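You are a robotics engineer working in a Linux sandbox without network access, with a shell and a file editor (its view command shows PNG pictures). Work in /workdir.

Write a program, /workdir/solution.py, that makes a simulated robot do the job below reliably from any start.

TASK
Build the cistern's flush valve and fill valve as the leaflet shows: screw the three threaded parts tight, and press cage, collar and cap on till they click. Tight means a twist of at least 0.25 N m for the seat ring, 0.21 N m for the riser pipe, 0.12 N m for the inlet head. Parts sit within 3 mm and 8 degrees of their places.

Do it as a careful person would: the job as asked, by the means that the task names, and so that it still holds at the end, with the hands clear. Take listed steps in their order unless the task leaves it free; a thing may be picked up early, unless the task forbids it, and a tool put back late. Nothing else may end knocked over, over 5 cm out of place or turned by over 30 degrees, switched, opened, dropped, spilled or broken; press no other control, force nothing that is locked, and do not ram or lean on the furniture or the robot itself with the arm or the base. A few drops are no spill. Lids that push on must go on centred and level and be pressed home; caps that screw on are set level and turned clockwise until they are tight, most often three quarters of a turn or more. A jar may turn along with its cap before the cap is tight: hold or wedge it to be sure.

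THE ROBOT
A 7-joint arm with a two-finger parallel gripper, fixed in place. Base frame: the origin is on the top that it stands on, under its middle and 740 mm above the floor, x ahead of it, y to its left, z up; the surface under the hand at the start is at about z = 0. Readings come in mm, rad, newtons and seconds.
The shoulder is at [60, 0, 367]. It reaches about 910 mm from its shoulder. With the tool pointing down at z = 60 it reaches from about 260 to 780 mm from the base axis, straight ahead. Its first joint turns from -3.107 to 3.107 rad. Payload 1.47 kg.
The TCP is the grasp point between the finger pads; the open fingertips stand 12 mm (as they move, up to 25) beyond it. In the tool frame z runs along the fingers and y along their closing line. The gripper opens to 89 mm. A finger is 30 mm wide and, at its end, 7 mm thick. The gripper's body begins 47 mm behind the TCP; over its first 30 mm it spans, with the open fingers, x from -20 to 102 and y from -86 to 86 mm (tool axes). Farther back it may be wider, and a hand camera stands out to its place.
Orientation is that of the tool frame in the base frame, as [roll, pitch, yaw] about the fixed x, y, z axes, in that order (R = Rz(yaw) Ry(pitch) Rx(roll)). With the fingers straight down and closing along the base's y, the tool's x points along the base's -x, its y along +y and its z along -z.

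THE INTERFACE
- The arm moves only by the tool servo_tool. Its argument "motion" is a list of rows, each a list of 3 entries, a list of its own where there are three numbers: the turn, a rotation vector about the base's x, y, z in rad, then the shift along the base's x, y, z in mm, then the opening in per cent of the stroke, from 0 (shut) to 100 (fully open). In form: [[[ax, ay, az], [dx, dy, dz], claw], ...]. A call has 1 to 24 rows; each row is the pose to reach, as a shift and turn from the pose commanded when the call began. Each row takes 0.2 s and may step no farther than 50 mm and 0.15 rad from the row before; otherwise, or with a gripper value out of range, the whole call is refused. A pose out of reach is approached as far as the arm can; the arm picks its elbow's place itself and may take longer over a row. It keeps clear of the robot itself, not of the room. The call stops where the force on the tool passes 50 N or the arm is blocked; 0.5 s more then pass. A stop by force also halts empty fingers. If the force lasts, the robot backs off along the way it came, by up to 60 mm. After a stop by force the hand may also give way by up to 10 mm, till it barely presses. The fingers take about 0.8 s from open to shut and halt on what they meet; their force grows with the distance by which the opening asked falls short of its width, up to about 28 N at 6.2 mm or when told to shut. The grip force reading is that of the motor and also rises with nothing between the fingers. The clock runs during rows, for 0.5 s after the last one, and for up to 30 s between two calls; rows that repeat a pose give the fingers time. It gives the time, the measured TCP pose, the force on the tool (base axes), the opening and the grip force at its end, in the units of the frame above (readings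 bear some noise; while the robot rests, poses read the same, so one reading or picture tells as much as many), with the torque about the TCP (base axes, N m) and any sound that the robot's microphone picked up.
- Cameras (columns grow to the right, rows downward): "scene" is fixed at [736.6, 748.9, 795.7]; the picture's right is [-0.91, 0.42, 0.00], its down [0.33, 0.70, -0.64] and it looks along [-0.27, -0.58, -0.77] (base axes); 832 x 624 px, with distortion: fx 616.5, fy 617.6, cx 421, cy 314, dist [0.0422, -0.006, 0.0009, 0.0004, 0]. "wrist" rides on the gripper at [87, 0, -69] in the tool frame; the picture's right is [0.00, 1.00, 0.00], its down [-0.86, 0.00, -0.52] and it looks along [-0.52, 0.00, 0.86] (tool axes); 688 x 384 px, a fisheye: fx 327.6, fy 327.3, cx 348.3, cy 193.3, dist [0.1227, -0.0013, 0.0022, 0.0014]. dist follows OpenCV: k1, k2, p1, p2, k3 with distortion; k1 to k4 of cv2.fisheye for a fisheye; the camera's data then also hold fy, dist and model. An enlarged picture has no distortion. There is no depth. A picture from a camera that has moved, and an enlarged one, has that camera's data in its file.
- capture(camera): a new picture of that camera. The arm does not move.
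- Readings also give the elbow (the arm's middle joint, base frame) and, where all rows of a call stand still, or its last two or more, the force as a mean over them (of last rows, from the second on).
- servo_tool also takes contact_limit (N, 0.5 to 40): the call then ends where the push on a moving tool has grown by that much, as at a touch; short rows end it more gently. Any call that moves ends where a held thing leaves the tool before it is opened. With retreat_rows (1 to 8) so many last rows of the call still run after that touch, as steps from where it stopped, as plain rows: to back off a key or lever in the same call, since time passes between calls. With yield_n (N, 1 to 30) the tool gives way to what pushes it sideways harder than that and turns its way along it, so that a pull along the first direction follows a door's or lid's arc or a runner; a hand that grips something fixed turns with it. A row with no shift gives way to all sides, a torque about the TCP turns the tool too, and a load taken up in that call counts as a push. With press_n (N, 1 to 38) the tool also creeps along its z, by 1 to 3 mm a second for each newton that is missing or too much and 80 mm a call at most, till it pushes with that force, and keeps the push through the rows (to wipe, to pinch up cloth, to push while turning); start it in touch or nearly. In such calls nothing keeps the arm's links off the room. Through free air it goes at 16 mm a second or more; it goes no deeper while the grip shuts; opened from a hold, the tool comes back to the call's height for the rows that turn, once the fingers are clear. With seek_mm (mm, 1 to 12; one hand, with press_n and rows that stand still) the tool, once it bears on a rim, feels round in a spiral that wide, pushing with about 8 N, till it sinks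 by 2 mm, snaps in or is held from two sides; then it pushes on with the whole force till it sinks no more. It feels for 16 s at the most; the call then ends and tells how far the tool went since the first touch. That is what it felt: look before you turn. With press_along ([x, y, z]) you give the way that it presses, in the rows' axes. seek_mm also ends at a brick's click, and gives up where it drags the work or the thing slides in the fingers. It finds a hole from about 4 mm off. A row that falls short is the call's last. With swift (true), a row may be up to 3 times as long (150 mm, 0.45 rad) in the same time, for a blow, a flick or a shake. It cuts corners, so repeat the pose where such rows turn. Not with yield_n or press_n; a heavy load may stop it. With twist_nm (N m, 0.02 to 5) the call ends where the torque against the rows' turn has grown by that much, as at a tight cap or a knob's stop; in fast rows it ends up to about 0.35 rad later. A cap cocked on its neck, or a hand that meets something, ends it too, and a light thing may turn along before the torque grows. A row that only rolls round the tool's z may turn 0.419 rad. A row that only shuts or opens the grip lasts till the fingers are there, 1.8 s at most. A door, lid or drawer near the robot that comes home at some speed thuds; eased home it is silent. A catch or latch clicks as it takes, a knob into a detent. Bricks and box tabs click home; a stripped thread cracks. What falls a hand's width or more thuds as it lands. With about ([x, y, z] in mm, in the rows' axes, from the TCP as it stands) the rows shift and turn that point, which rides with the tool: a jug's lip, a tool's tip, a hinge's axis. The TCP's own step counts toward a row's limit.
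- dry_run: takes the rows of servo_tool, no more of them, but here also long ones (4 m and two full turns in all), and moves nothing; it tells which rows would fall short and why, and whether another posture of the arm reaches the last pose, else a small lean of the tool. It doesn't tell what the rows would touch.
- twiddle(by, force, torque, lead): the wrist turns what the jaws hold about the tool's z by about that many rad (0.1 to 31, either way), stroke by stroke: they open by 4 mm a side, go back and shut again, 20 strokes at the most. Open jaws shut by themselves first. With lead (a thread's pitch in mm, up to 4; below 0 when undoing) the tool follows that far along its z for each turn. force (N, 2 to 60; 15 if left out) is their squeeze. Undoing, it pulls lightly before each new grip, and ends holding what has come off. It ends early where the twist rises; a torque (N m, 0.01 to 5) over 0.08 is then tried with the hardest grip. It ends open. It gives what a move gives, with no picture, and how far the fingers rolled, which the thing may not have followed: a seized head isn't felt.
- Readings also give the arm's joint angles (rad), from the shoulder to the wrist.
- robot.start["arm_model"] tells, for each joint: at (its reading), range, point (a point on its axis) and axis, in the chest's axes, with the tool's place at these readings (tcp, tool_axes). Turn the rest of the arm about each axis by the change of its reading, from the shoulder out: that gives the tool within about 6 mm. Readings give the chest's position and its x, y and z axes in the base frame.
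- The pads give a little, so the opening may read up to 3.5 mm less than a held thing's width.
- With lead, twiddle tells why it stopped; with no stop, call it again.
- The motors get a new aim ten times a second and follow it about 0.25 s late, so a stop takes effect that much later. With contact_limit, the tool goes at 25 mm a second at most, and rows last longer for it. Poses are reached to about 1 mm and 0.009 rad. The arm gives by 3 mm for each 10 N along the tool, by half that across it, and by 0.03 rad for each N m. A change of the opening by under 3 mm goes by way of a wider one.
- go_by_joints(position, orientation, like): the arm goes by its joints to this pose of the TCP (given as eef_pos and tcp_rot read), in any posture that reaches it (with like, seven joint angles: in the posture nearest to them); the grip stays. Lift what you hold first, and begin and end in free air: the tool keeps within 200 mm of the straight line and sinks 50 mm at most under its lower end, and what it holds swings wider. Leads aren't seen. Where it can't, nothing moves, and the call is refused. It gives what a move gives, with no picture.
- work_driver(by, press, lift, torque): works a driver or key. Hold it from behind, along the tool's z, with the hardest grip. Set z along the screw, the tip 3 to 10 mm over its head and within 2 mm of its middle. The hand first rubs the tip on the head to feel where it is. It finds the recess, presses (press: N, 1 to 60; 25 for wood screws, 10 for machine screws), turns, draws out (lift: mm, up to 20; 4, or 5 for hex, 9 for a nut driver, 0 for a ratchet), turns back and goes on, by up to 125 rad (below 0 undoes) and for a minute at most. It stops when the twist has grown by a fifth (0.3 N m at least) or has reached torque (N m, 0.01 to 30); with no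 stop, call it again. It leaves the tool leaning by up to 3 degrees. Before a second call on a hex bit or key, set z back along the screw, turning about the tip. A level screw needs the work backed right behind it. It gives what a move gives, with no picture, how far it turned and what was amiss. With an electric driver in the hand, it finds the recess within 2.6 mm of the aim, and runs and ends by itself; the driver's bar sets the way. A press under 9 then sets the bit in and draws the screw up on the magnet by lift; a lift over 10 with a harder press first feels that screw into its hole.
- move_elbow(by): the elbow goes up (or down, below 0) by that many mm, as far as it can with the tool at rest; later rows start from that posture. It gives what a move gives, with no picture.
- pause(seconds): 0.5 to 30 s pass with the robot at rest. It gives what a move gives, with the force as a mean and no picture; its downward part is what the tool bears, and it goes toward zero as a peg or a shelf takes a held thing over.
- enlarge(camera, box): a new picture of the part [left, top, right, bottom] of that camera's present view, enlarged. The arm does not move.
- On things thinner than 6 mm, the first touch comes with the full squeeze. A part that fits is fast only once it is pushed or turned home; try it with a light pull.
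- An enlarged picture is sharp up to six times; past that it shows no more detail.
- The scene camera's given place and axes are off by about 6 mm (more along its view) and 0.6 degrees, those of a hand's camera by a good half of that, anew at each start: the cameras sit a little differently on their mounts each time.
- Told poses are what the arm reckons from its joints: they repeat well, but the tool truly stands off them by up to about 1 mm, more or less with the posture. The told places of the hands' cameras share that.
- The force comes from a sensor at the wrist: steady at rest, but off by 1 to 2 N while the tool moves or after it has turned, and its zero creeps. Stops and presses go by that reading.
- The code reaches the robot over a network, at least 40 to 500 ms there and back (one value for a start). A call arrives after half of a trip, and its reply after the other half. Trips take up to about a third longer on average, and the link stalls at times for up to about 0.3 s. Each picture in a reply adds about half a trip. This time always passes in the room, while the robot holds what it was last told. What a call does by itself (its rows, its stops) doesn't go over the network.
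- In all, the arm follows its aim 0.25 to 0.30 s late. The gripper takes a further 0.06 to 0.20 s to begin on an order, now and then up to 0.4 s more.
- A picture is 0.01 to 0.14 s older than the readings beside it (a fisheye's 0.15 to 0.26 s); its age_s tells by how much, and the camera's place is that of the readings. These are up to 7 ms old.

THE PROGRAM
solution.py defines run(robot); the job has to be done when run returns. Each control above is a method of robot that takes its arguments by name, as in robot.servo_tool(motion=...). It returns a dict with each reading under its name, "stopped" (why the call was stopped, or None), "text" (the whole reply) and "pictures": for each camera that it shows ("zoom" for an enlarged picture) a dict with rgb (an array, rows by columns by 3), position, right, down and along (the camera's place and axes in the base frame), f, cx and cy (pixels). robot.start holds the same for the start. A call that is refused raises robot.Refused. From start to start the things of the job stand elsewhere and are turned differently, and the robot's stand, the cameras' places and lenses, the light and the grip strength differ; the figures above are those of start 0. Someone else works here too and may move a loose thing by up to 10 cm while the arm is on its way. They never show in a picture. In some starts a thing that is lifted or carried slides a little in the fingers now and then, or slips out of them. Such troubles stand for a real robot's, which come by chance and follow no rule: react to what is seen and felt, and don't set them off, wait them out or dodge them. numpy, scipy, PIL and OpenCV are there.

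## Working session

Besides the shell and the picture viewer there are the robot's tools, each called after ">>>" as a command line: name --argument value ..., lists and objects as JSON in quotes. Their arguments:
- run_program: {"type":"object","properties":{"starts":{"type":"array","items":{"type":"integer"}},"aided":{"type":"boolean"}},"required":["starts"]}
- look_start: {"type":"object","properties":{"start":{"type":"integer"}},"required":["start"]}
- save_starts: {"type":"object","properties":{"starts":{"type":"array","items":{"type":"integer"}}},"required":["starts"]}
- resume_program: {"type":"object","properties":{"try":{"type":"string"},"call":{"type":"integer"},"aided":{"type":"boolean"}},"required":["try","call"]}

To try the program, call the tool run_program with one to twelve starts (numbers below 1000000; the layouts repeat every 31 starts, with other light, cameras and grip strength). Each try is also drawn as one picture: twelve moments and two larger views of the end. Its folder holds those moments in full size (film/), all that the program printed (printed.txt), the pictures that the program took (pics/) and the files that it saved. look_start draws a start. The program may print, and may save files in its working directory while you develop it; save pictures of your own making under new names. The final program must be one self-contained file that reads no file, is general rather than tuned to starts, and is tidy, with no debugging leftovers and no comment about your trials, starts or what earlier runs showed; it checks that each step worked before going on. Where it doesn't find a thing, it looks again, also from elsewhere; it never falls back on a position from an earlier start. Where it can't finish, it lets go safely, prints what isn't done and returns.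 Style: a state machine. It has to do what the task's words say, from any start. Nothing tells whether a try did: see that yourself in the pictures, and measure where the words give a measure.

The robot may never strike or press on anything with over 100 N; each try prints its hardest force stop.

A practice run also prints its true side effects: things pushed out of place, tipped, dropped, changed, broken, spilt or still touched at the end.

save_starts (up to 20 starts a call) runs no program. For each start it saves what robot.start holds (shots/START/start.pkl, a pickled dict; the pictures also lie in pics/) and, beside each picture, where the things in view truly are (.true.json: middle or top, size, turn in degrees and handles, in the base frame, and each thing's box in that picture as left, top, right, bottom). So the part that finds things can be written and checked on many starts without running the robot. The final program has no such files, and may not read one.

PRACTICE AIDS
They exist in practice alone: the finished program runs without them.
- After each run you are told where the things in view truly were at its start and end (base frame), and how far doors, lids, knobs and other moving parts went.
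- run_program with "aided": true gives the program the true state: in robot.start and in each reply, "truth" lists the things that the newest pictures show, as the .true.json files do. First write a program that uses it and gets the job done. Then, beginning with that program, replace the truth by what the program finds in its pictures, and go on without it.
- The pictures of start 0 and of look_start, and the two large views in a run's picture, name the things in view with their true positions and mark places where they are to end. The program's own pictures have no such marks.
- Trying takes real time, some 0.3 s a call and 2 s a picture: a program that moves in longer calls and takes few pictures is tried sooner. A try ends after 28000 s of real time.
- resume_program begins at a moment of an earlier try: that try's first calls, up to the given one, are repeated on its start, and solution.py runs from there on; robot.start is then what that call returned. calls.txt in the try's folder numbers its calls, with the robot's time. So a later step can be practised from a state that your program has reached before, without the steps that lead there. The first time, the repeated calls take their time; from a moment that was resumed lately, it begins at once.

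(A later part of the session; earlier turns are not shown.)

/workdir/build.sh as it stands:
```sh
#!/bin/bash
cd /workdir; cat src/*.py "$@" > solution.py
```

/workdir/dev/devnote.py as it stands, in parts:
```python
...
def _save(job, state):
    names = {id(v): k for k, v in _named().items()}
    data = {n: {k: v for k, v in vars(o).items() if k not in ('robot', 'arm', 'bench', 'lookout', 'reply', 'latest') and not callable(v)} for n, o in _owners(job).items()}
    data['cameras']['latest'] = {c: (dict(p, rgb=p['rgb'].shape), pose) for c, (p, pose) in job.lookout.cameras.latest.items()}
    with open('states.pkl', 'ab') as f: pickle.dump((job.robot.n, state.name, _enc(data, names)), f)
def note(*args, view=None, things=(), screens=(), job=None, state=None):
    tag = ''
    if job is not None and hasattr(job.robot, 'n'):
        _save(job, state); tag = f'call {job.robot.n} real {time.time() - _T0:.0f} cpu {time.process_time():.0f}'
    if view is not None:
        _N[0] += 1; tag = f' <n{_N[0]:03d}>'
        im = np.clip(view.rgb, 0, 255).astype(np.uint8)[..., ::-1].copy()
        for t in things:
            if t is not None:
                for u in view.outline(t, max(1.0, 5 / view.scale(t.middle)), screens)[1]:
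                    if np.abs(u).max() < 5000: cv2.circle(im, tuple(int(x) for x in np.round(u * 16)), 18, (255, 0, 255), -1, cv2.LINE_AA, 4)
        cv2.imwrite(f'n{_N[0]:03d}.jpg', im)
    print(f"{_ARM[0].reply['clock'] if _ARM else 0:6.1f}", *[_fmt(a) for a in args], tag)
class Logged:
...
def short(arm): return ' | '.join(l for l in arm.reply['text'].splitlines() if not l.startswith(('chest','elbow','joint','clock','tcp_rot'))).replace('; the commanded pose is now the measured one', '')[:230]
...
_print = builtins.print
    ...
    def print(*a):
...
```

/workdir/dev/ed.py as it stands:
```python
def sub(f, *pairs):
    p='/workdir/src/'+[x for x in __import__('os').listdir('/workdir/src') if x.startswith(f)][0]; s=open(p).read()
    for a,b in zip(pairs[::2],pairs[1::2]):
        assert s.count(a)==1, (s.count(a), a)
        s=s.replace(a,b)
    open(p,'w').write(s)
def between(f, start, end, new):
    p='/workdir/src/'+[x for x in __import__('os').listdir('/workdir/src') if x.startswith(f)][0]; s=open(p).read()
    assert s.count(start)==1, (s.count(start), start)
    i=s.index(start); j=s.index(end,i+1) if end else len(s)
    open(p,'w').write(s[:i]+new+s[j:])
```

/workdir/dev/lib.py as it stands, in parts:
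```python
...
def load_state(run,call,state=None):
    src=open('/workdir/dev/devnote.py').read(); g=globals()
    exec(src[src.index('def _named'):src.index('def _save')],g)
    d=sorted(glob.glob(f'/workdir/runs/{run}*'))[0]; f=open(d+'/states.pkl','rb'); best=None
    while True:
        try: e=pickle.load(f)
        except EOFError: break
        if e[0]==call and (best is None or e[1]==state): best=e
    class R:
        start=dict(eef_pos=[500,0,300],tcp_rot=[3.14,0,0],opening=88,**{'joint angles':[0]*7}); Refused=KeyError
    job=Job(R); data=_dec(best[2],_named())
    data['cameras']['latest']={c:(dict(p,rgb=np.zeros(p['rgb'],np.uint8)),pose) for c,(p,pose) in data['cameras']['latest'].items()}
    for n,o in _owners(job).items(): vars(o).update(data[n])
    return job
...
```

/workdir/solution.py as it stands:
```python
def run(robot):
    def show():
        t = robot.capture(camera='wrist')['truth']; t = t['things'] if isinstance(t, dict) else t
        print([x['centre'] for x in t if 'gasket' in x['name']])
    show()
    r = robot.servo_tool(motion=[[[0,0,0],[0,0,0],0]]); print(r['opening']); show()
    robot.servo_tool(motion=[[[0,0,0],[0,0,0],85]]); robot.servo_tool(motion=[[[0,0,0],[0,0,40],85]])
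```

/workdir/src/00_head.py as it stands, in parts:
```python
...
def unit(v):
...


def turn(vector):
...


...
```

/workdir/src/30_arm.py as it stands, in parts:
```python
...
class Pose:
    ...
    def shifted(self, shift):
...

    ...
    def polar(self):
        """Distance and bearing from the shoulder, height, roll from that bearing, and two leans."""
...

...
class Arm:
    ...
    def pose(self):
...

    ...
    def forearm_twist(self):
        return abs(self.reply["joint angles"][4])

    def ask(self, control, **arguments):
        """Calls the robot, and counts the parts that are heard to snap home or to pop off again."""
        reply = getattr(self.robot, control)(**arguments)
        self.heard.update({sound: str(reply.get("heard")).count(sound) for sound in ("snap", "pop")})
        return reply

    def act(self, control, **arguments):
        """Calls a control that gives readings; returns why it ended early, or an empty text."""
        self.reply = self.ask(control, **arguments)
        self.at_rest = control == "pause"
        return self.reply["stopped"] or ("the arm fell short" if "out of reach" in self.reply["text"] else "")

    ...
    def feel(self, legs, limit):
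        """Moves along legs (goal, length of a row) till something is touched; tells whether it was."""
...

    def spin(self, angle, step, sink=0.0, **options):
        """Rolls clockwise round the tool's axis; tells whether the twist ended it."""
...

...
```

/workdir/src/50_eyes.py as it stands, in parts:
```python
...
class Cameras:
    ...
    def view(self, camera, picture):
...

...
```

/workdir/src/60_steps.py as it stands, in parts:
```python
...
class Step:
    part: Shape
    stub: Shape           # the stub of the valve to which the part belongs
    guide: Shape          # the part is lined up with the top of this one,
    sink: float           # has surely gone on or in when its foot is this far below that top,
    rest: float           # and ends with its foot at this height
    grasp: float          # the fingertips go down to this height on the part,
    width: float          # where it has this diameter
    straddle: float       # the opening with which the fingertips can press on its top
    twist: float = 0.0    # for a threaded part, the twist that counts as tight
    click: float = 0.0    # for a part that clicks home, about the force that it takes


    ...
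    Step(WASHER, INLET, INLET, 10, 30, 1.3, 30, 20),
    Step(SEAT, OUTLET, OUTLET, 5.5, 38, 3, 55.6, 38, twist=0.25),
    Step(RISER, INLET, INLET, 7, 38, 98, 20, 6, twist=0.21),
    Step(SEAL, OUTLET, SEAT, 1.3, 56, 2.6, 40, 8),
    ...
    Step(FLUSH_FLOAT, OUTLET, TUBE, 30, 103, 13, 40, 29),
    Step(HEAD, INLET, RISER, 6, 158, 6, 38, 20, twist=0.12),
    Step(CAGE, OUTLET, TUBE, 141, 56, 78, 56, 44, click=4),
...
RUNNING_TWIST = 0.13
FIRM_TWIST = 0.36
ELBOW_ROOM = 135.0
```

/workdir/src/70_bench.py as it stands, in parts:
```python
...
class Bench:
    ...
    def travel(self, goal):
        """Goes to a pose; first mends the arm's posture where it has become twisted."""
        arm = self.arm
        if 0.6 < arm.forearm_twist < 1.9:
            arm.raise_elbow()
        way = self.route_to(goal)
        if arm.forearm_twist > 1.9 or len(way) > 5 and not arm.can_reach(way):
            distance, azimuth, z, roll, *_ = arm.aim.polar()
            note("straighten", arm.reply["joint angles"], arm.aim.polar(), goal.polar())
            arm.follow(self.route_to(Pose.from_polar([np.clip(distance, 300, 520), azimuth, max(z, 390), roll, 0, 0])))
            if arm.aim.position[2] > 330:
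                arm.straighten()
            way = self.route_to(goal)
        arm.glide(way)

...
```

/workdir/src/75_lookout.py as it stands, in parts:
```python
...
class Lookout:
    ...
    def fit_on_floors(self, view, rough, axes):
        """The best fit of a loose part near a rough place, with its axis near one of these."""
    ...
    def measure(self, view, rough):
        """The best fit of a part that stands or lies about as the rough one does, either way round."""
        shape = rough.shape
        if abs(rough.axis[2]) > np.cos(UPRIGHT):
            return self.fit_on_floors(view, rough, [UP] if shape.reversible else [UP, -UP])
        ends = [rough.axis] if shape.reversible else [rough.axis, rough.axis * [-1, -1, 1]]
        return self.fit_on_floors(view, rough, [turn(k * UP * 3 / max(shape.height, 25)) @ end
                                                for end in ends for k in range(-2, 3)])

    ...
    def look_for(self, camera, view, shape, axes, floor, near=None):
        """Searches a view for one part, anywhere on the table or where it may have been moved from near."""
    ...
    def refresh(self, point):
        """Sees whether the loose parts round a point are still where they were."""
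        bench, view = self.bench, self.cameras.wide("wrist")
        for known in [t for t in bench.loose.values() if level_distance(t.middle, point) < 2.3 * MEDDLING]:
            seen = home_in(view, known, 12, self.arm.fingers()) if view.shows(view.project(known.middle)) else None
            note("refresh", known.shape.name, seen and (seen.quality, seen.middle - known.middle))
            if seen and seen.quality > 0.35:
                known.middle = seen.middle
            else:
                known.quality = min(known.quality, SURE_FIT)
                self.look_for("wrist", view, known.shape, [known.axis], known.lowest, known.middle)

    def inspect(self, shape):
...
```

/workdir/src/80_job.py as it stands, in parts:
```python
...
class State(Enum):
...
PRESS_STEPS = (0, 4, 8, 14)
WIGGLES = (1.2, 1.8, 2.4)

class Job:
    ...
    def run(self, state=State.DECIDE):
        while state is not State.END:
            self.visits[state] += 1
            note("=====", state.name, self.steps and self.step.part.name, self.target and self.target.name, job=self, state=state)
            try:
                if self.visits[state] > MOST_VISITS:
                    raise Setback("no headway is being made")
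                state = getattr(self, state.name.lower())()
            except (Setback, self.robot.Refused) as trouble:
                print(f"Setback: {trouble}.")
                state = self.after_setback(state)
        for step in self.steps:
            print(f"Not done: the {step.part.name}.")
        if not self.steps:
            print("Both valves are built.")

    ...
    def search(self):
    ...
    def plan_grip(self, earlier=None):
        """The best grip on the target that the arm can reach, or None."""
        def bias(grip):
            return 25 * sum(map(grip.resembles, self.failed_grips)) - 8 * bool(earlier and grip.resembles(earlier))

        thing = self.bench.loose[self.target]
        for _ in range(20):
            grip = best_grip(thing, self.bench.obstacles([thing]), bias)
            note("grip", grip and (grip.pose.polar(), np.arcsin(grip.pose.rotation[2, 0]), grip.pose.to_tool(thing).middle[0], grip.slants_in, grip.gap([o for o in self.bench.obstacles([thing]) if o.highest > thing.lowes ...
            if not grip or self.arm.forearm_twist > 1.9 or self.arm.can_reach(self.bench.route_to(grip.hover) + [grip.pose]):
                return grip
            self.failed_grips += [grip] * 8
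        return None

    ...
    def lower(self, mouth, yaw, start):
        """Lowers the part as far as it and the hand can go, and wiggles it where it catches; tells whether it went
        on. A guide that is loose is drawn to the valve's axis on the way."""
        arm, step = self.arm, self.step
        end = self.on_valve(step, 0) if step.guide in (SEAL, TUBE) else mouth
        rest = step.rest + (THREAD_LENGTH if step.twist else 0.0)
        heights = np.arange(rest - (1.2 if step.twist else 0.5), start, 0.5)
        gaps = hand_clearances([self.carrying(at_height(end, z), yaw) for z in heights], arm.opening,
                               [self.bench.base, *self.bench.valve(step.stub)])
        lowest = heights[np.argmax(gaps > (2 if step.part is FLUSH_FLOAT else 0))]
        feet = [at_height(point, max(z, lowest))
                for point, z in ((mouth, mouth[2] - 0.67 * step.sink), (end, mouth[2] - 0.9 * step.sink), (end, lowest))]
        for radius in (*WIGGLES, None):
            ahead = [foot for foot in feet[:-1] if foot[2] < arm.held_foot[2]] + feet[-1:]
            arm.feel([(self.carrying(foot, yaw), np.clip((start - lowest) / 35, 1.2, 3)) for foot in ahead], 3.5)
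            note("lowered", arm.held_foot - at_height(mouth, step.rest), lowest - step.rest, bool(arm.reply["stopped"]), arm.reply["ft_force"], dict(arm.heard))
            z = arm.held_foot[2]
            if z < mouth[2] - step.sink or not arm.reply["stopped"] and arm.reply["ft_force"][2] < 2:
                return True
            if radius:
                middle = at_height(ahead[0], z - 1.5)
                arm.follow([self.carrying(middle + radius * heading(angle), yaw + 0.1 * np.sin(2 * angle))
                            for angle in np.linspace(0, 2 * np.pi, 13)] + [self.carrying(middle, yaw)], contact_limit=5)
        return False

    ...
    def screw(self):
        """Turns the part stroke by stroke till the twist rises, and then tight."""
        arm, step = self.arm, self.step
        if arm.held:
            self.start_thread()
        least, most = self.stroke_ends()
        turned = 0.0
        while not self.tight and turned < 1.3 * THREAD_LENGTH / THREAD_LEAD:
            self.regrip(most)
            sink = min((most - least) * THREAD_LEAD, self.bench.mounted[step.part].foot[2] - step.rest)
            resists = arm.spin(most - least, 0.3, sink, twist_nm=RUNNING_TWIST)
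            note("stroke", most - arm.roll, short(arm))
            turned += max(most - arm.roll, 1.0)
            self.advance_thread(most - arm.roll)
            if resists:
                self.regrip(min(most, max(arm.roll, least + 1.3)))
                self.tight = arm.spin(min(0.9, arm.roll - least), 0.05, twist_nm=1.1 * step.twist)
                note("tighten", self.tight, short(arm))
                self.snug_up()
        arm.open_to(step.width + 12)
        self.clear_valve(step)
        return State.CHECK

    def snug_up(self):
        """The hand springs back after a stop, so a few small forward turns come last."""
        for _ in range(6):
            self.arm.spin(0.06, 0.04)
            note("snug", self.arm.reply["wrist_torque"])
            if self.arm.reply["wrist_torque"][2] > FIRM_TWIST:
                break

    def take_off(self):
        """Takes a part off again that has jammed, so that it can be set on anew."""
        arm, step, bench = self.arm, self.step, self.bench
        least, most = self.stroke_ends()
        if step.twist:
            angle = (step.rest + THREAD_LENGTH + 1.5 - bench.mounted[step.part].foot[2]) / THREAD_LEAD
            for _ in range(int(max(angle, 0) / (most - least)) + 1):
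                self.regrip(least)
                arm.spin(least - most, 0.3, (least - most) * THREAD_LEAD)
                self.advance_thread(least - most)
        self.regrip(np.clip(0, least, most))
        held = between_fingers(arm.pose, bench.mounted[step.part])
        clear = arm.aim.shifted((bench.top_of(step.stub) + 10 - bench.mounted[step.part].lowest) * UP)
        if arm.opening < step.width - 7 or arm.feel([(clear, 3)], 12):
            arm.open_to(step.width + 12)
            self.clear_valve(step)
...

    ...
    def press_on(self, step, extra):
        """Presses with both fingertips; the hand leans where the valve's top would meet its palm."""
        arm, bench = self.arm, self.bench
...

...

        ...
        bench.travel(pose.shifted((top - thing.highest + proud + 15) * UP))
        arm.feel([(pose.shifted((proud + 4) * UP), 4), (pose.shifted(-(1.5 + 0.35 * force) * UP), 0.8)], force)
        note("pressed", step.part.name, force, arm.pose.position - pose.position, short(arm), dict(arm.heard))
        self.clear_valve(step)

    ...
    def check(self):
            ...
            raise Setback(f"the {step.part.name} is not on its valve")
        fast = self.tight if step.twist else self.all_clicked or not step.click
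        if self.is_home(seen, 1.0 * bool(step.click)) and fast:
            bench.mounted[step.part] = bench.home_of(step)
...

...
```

```bash
cd /workdir; cat > /tmp/a.py <<'E'
import pickle,glob,re,json,numpy as np
np.set_printoptions(precision=2,suppress=True,linewidth=200)
print([ (s,round(pickle.load(open(f'/workdir/shots/{s}/start.pkl','rb'))['joint angles'][0],1)) for s in range(31)])
for d in sorted(glob.glob('/workdir/runs/026*')):
    J=[];P=[];ev=[]
    for l in open(d+'/log.txt'):
        m=re.search(r'joint angles: ([^|]*)',l)
        if m:
            J.append(json.loads(m.group(1))); P.append(json.loads(re.search(r'eef_pos: ([^|]*)',l).group(1)))
            if l.split()[1] in('move_elbow','go_by_joints'): ev.append(l.split()[0]+l.split()[1][0])
    J=np.array(J);P=np.array(P); off=J[:,0]-np.arctan2(P[:,1],P[:,0]-60)
    print(d[-2:],J[0],'off',off[[0,5,20,60 if len(J)>60 else -1,-1]],'max',np.abs(off).max().round(2),np.abs(J).max(0),ev)
E
python3 /tmp/a.py
```

```text
[(0, 1.7), (1, 0.9), (2, -1.8), (3, 0.5), (4, -0.4), (5, 0.7), (6, 1.2), (7, 1.5), (8, 1.4), (9, 0.9), (10, -0.8), (11, 1.1), (12, -1.9), (13, -0.9), (14, -0.9), (15, 1.3), (16, 0.9), (17, 1.3), (18, 1.4), (19, 1.3), (20, 1.5), (21, 1.0), (22, -1.0), (23, -0.2), (24, -1.9), (25, 1.0), (26, 1.6), (27, 0.8), (28, -1.5), (29, 1.4), (30, -1.0)]
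68 [ 0.32 -0.51 -0.21  2.4  -0.11  1.25 -2.97] off [ 0.25 -0.54  0.05 -0.12 -0.12] max 0.61 [1.3  0.91 0.63 3.09 0.54 1.54 2.97] ['4m']
69 [ 0.85 -0.2  -0.76  2.38 -0.18  0.92 -2.94] off [0.79 0.03 0.24 0.22 0.16] max 0.79 [1.03 1.26 0.76 3.15 0.91 1.5  2.94] ['4m', '355m', '546m']
70 [ 1.09 -0.3  -0.57  2.26 -0.18  1.15 -2.2 ] off [0.63 0.67 0.64 0.2  0.5 ] max 0.96 [1.19 1.32 0.77 3.14 0.74 1.64 2.2 ] ['95m']
75 [ 0.59 -0.57 -0.15  2.52 -0.08  1.2  -2.01] off [ 0.17 -0.17 -0.22 -0.87  0.11] max 2.32 [1.45 1.61 2.34 3.15 2.41 1.49 2.01] ['83m', '94g', '128m']
77 [-0.58 -0.56  0.53  2.45  0.29  1.21  2.09] off [-0.61 -0.28 -0.18  0.08  0.07] max 0.79 [1.16 1.29 0.71 3.11 1.04 1.49 2.09] ['72m', '539m']
79 [ 1.1  -0.16  0.1   2.18  0.02  1.12 -1.87] off [-0.1   0.    0.17  0.29  0.08] max 0.83 [1.69 1.27 0.84 3.08 1.05 1.52 1.87] ['166m']
80 [ 1.14 -0.41 -0.07  2.41 -0.03  1.15 -1.79] off [ 0.07 -0.21  0.07 -0.13 -2.6 ] max 2.84 [2.32 1.11 2.87 2.96 1.15 1.53 1.86] ['498m', '515m', '541m', '557m', '568m']
82 [-0.72 -0.41  0.02  2.4   0.01  1.15  2.35] off [-0.02  0.14  0.19  0.02  0.12] max 0.83 [0.9  1.33 0.61 2.92 2.25 1.5  2.86] ['139g']
84 [ 0.57 -0.73 -0.22  2.61 -0.15  1.26 -1.91] off [ 0.27 -0.27 -0.3  -0.13  0.5 ] max 2.31 [1.14 1.39 2.66 3.13 1.81 1.6  1.91] ['481m', '634m']
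86 [ 2.52  0.23 -2.59  2.32  0.14  1.03  2.98] off [2.56 2.38 2.39 0.27 0.04] max 2.56 [3.06 1.87 2.79 3.1  1.99 1.59 2.98] ['4m', '46m', '70m', '80m', '99m', '105m', '118g', '147m']
89 [-0.55 -0.26  0.38  2.2   0.1   1.19  2.92] off [-0.41 -0.35 -0.19 -0.07  0.1 ] max 0.62 [1.16 1.44 0.58 3.13 0.69 1.49 2.92] ['4m']
90 [-1.05 -0.34  0.78  2.22  0.25  1.17  2.75] off [-0.87  0.17  0.33  0.67  0.08] max 2.16 [2.06 1.35 2.37 3.15 2.48 1.58 2.75] ['4m', '135m', '145m', '153g', '186m', '242m']
```

```bash
cd /workdir/dev; cp -r ../src src_old3; cat > /tmp/e.py <<'E'
from ed import *
sub('30','''        return abs(self.reply["joint angles"][4])
''','''        return abs(self.reply["joint angles"][4])

    @property
    def twisted(self):
        """Whether the wrist has flipped, or the shoulder has; the latter can wait till the hand is empty."""
        shoulder_twist = abs(self.reply["joint angles"][0] - self.aim.polar()[1])
        return self.forearm_twist > 1.9 or shoulder_twist > 1.9 and not self.held

    @property
    def twist(self):
        """The torque against a clockwise turn."""
        return self.reply["wrist_torque"][2]
''')
sub('70','''        if 0.6 < arm.forearm_twist < 1.9:
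''','''        if arm.forearm_twist > 0.6 and not arm.twisted:
''','if arm.forearm_twist > 1.9 or len(way)','if arm.twisted or len(way)')
sub('60','''    click: float = 0.0    # for''','''    firm: float = 0.0     # and the twist beyond which it is not turned
    click: float = 0.0    # for''','the twist that counts as tight\n','the twist that counts as tight,\n',
'twist=0.25','twist=0.25, firm=0.7','twist=0.21','twist=0.21, firm=0.5','twist=0.12','twist=0.12, firm=0.45','FIRM_TWIST = 0.36\n','')
sub('75','''        return self.fit_on_floors(view, rough, [turn(k * UP * 3 / max(shape.height, 25)) @ end
                                                for end in ends for k in range(-2, 3)])''','''        return self.fit_on_floors(view, rough, [UP] + [turn(k * UP * 3 / max(shape.height, 25)) @ end
                                                       for end in ends for k in range(-2, 3)])''',
'''"""The best fit of a part that stands or lies about as the rough one does, either way round."""''','''"""The best fit of a part that stands, or lies about as the rough one does, either way round."""''',
'''            if seen and seen.quality > 0.35:
                known.middle = seen.middle
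            else:
                known.quality = min(known.quality, SURE_FIT)
                self.look_for("wrist", view, known.shape, [known.axis], known.lowest, known.middle)
''','''            if not seen or seen.quality < 0.35:
                known.quality = min(known.quality, SURE_FIT)
                self.look_for("wrist", view, known.shape, [known.axis], known.lowest, known.middle)
            elif unit(view.eye - known.middle)[2] > 0.4:
                known.middle = seen.middle
''')
sub('80','self.arm.forearm_twist > 1.9 or','self.arm.twisted or',
'WIGGLES = (1.2, 1.8, 2.4)','WIGGLES = (1.1, 1.5, 2.2)','contact_limit=5)','contact_limit=12)',
'''            except (Setback, self.robot.Refused) as trouble:
''','''            except Exception as trouble:
                note("trouble", trouble=trouble)
''',
'''                self.tight = arm.spin(min(0.9, arm.roll - least), 0.05, twist_nm=1.1 * step.twist)
                note("tighten", self.tight, short(arm))
                self.snug_up()
''','''                self.tight = self.tighten(least)
''',
'''        arm.feel([(pose.shifted((proud + 4) * UP), 4), (pose.shifted(-(1.5 + 0.35 * force) * UP), 0.8)], force)
        note("pressed", step.part.name, force, arm.pose.position - pose.position, short(arm), dict(arm.heard))
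''','''        push = (pose.shifted(-(1.5 + 0.35 * force) * UP), 0.8)
        for legs in ([(pose.shifted((proud + 4) * UP), 4), push], [push]):
            arm.feel(legs, force)
            note("pressed", step.part.name, force, arm.pose.position - pose.position, short(arm), dict(arm.heard))
''',
'''"""Presses with both fingertips; the hand leans where the valve's top would meet its palm."""''',
'''"""Presses with both fingertips, twice, as the click itself may end the first push. The hand leans where
        the valve's top would meet its palm."""''',
'''        fast = self.tight if step.twist else self.all_clicked or not step.click
''','''        fast = self.tight if step.twist else not step.click or self.visits[State.PRESS] and self.all_clicked
''','least + 1.3)))','least + 1.8)))')
between('80','    def snug_up(self):','    def take_off','''    def tighten(self, least):
        """Turns on slowly till the part is firm or the fingers only slip; tells whether the twist was enough.
        The hand springs back after a stop, so plain small turns come last."""
        arm, step = self.arm, self.step
        enough = arm.spin(min(0.6, (arm.roll - least) / 2), 0.05, twist_nm=max(1.05 * step.twist - arm.twist, 0.05))
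        note("tighten", enough, short(arm))
        for _ in range(min(int((arm.roll - least) / 0.035), 32)):
            arm.spin(0.035, 0.04)
            note("snug", arm.reply["wrist_torque"])
            enough = enough or arm.twist > step.twist
            if arm.twist > step.firm:
                break
        return enough

''')
s=open('devnote.py').read()
s=s.replace("job=None, state=None):\n    tag = ''","job=None, state=None, trouble=None):\n    tag = ''\n    if trouble is not None:\n        if not isinstance(trouble, Setback):\n            import traceback; _print('BUG', traceback.format_exc()[-600:])\n        return")
open('devnote.py','w').write(s)
E
python3 /tmp/e.py 2>&1 || (cd /workdir/dev; PYTHONPATH=. python3 /tmp/e.py); cd /workdir; grep -n "self.robot" src/80_job.py; grep -h -E "pressed|lowered|===== (PRESS|CHECK)" runs/026_start{69,70,84}/trace.txt | grep -A4 -B1 "CHECK overflow collar" | cut -c1-150 | head -40
```

```text
Traceback (most recent call last):
  File "/tmp/e.py", line 1, in <module>
    from ed import *
ModuleNotFoundError: No module named 'ed'
33:        self.robot, self.arm = robot, Arm(robot)
 775.6 lowered [0.314 0.336 0.536] -0.50 False (-0.10, -0.40, 2.00) {'snap': 1, 'pop': 0} 
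 778.5 ===== CHECK overflow collar overflow collar call 526 real 1310 cpu 99
 779.6 ===== PRESS overflow collar overflow collar call 528 real 1315 cpu 101
 786.1 pressed overflow collar 4 [0.106 0.330 0.346] eef_pos: [449.6, 194.7, 246.2] | ft_force: [0.4, 0.1, 0.9] | wrist_torque: [-0.01, 0.03, 0.0] | o
 787.4 ===== CHECK overflow collar overflow collar call 531 real 1321 cpu 101
 817.8 lowered [-0.15 0.06 1.35] -0.50 True (-0.50, 0.10, 0.40) {'snap': 2, 'pop': 0} 
 820.6 ===== CHECK head cap head cap call 556 real 1360 cpu 102
 821.7 ===== PRESS head cap head cap call 558 real 1362 cpu 102
 827.7 pressed head cap 18 [0.385 0.530 0.636] eef_pos: [368.9, 113.4, 232.6] | ft_force: [-0.7, -0.2, 1.0] | wrist_torque: [0.03, 0.0, 0.01] | openin
--
1003.2 lowered [0.333 0.186 0.659] -0.50 False (-0.80, 0.40, 2.20) {'snap': 2, 'pop': 0} 
1006.2 ===== CHECK overflow collar overflow collar call 590 real 1486 cpu 116
1035.8 lowered [0.19 0.15 7.8] -0.50 True (-0.20, -0.10, -0.20) {'snap': 2, 'pop': 0} 
1041.8 lowered [0.42 -0.16 2.4] -0.50 True (-0.20, -0.40, 0.50) {'snap': 2, 'pop': 0} 
1045.0 ===== CHECK head cap head cap call 615 real 1526 cpu 117
1046.3 ===== PRESS head cap head cap call 617 real 1529 cpu 117
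--
 931.9 lowered [0.71 0.45 1.06] -0.50 False (-0.40, -0.20, 1.60) {'snap': 1, 'pop': 1} 
 934.6 ===== CHECK overflow collar overflow collar call 598 real 1513 cpu 124
 935.8 ===== PRESS overflow collar overflow collar call 600 real 1515 cpu 124
 940.9 pressed overflow collar 4 [0.915 0.109 0.246] eef_pos: [413.7, 89.0, 246.1] | ft_force: [0.0, 0.1, 0.5] | wrist_torque: [0.0, -0.02, 0.0] | ope
 952.6 pressed guide cage 4 [0.985 -0.100 0.383] eef_pos: [414.6, 89.0, 177.2] | ft_force: [0.0, 0.2, 0.6] | wrist_torque: [-0.02, 0.0, 0.01] | openin
 955.2 ===== CHECK overflow collar overflow collar call 608 real 1528 cpu 124
 956.4 ===== PRESS overflow collar overflow collar call 610 real 1531 cpu 125
 962.8 pressed overflow collar 8 [0.915 0.109 0.046] eef_pos: [413.7, 89.0, 245.9] | ft_force: [-1.0, 0.0, 7.3] | wrist_torque: [-0.02, 0.06, 0.0] | o
 974.9 pressed guide cage 8 [0.785 0.400 0.283] eef_pos: [414.4, 89.5, 177.1] | ft_force: [0.0, 0.0, 0.4] | wrist_torque: [-0.03, -0.03, 0.01] | openi
 977.4 ===== CHECK overflow collar overflow collar call 619 real 1547 cpu 125
1012.9 lowered [0.57 -0.03 7.97] -0.50 True (-0.10, 0.10, -0.30) {'snap': 3, 'pop': 1} 
1017.8 lowered [0.63 -0.39 7.06] -0.50 True (0.00, 0.10, -0.20) {'snap': 3, 'pop': 1} 
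1020.1 lowered [1.13 -0.29 7.16] -0.50 True (-0.30, 0.20, 0.40) {'snap': 3, 'pop': 1} 
1022.9 lowered [1.9 -0.2 7.26] -0.50 True (-0.30, -0.10, 0.50) {'snap': 3, 'pop': 1} 
```

```bash
cd /workdir/dev; python3 - <<'E'
from ed import *
sub('80','self.robot, self.arm = robot, Arm(robot)','self.arm = Arm(robot)')
s=open('devnote.py').read().replace('job.robot','job.arm.robot'); open('devnote.py','w').write(s)
E
cd ..; ./build.sh dev/devnote.py; python3 dev/smoke.py
```

```text
UNDEFINED hook in run
unused globals: ['os', 'run']
unused methods: []
smoke OK, reached enlarge
```

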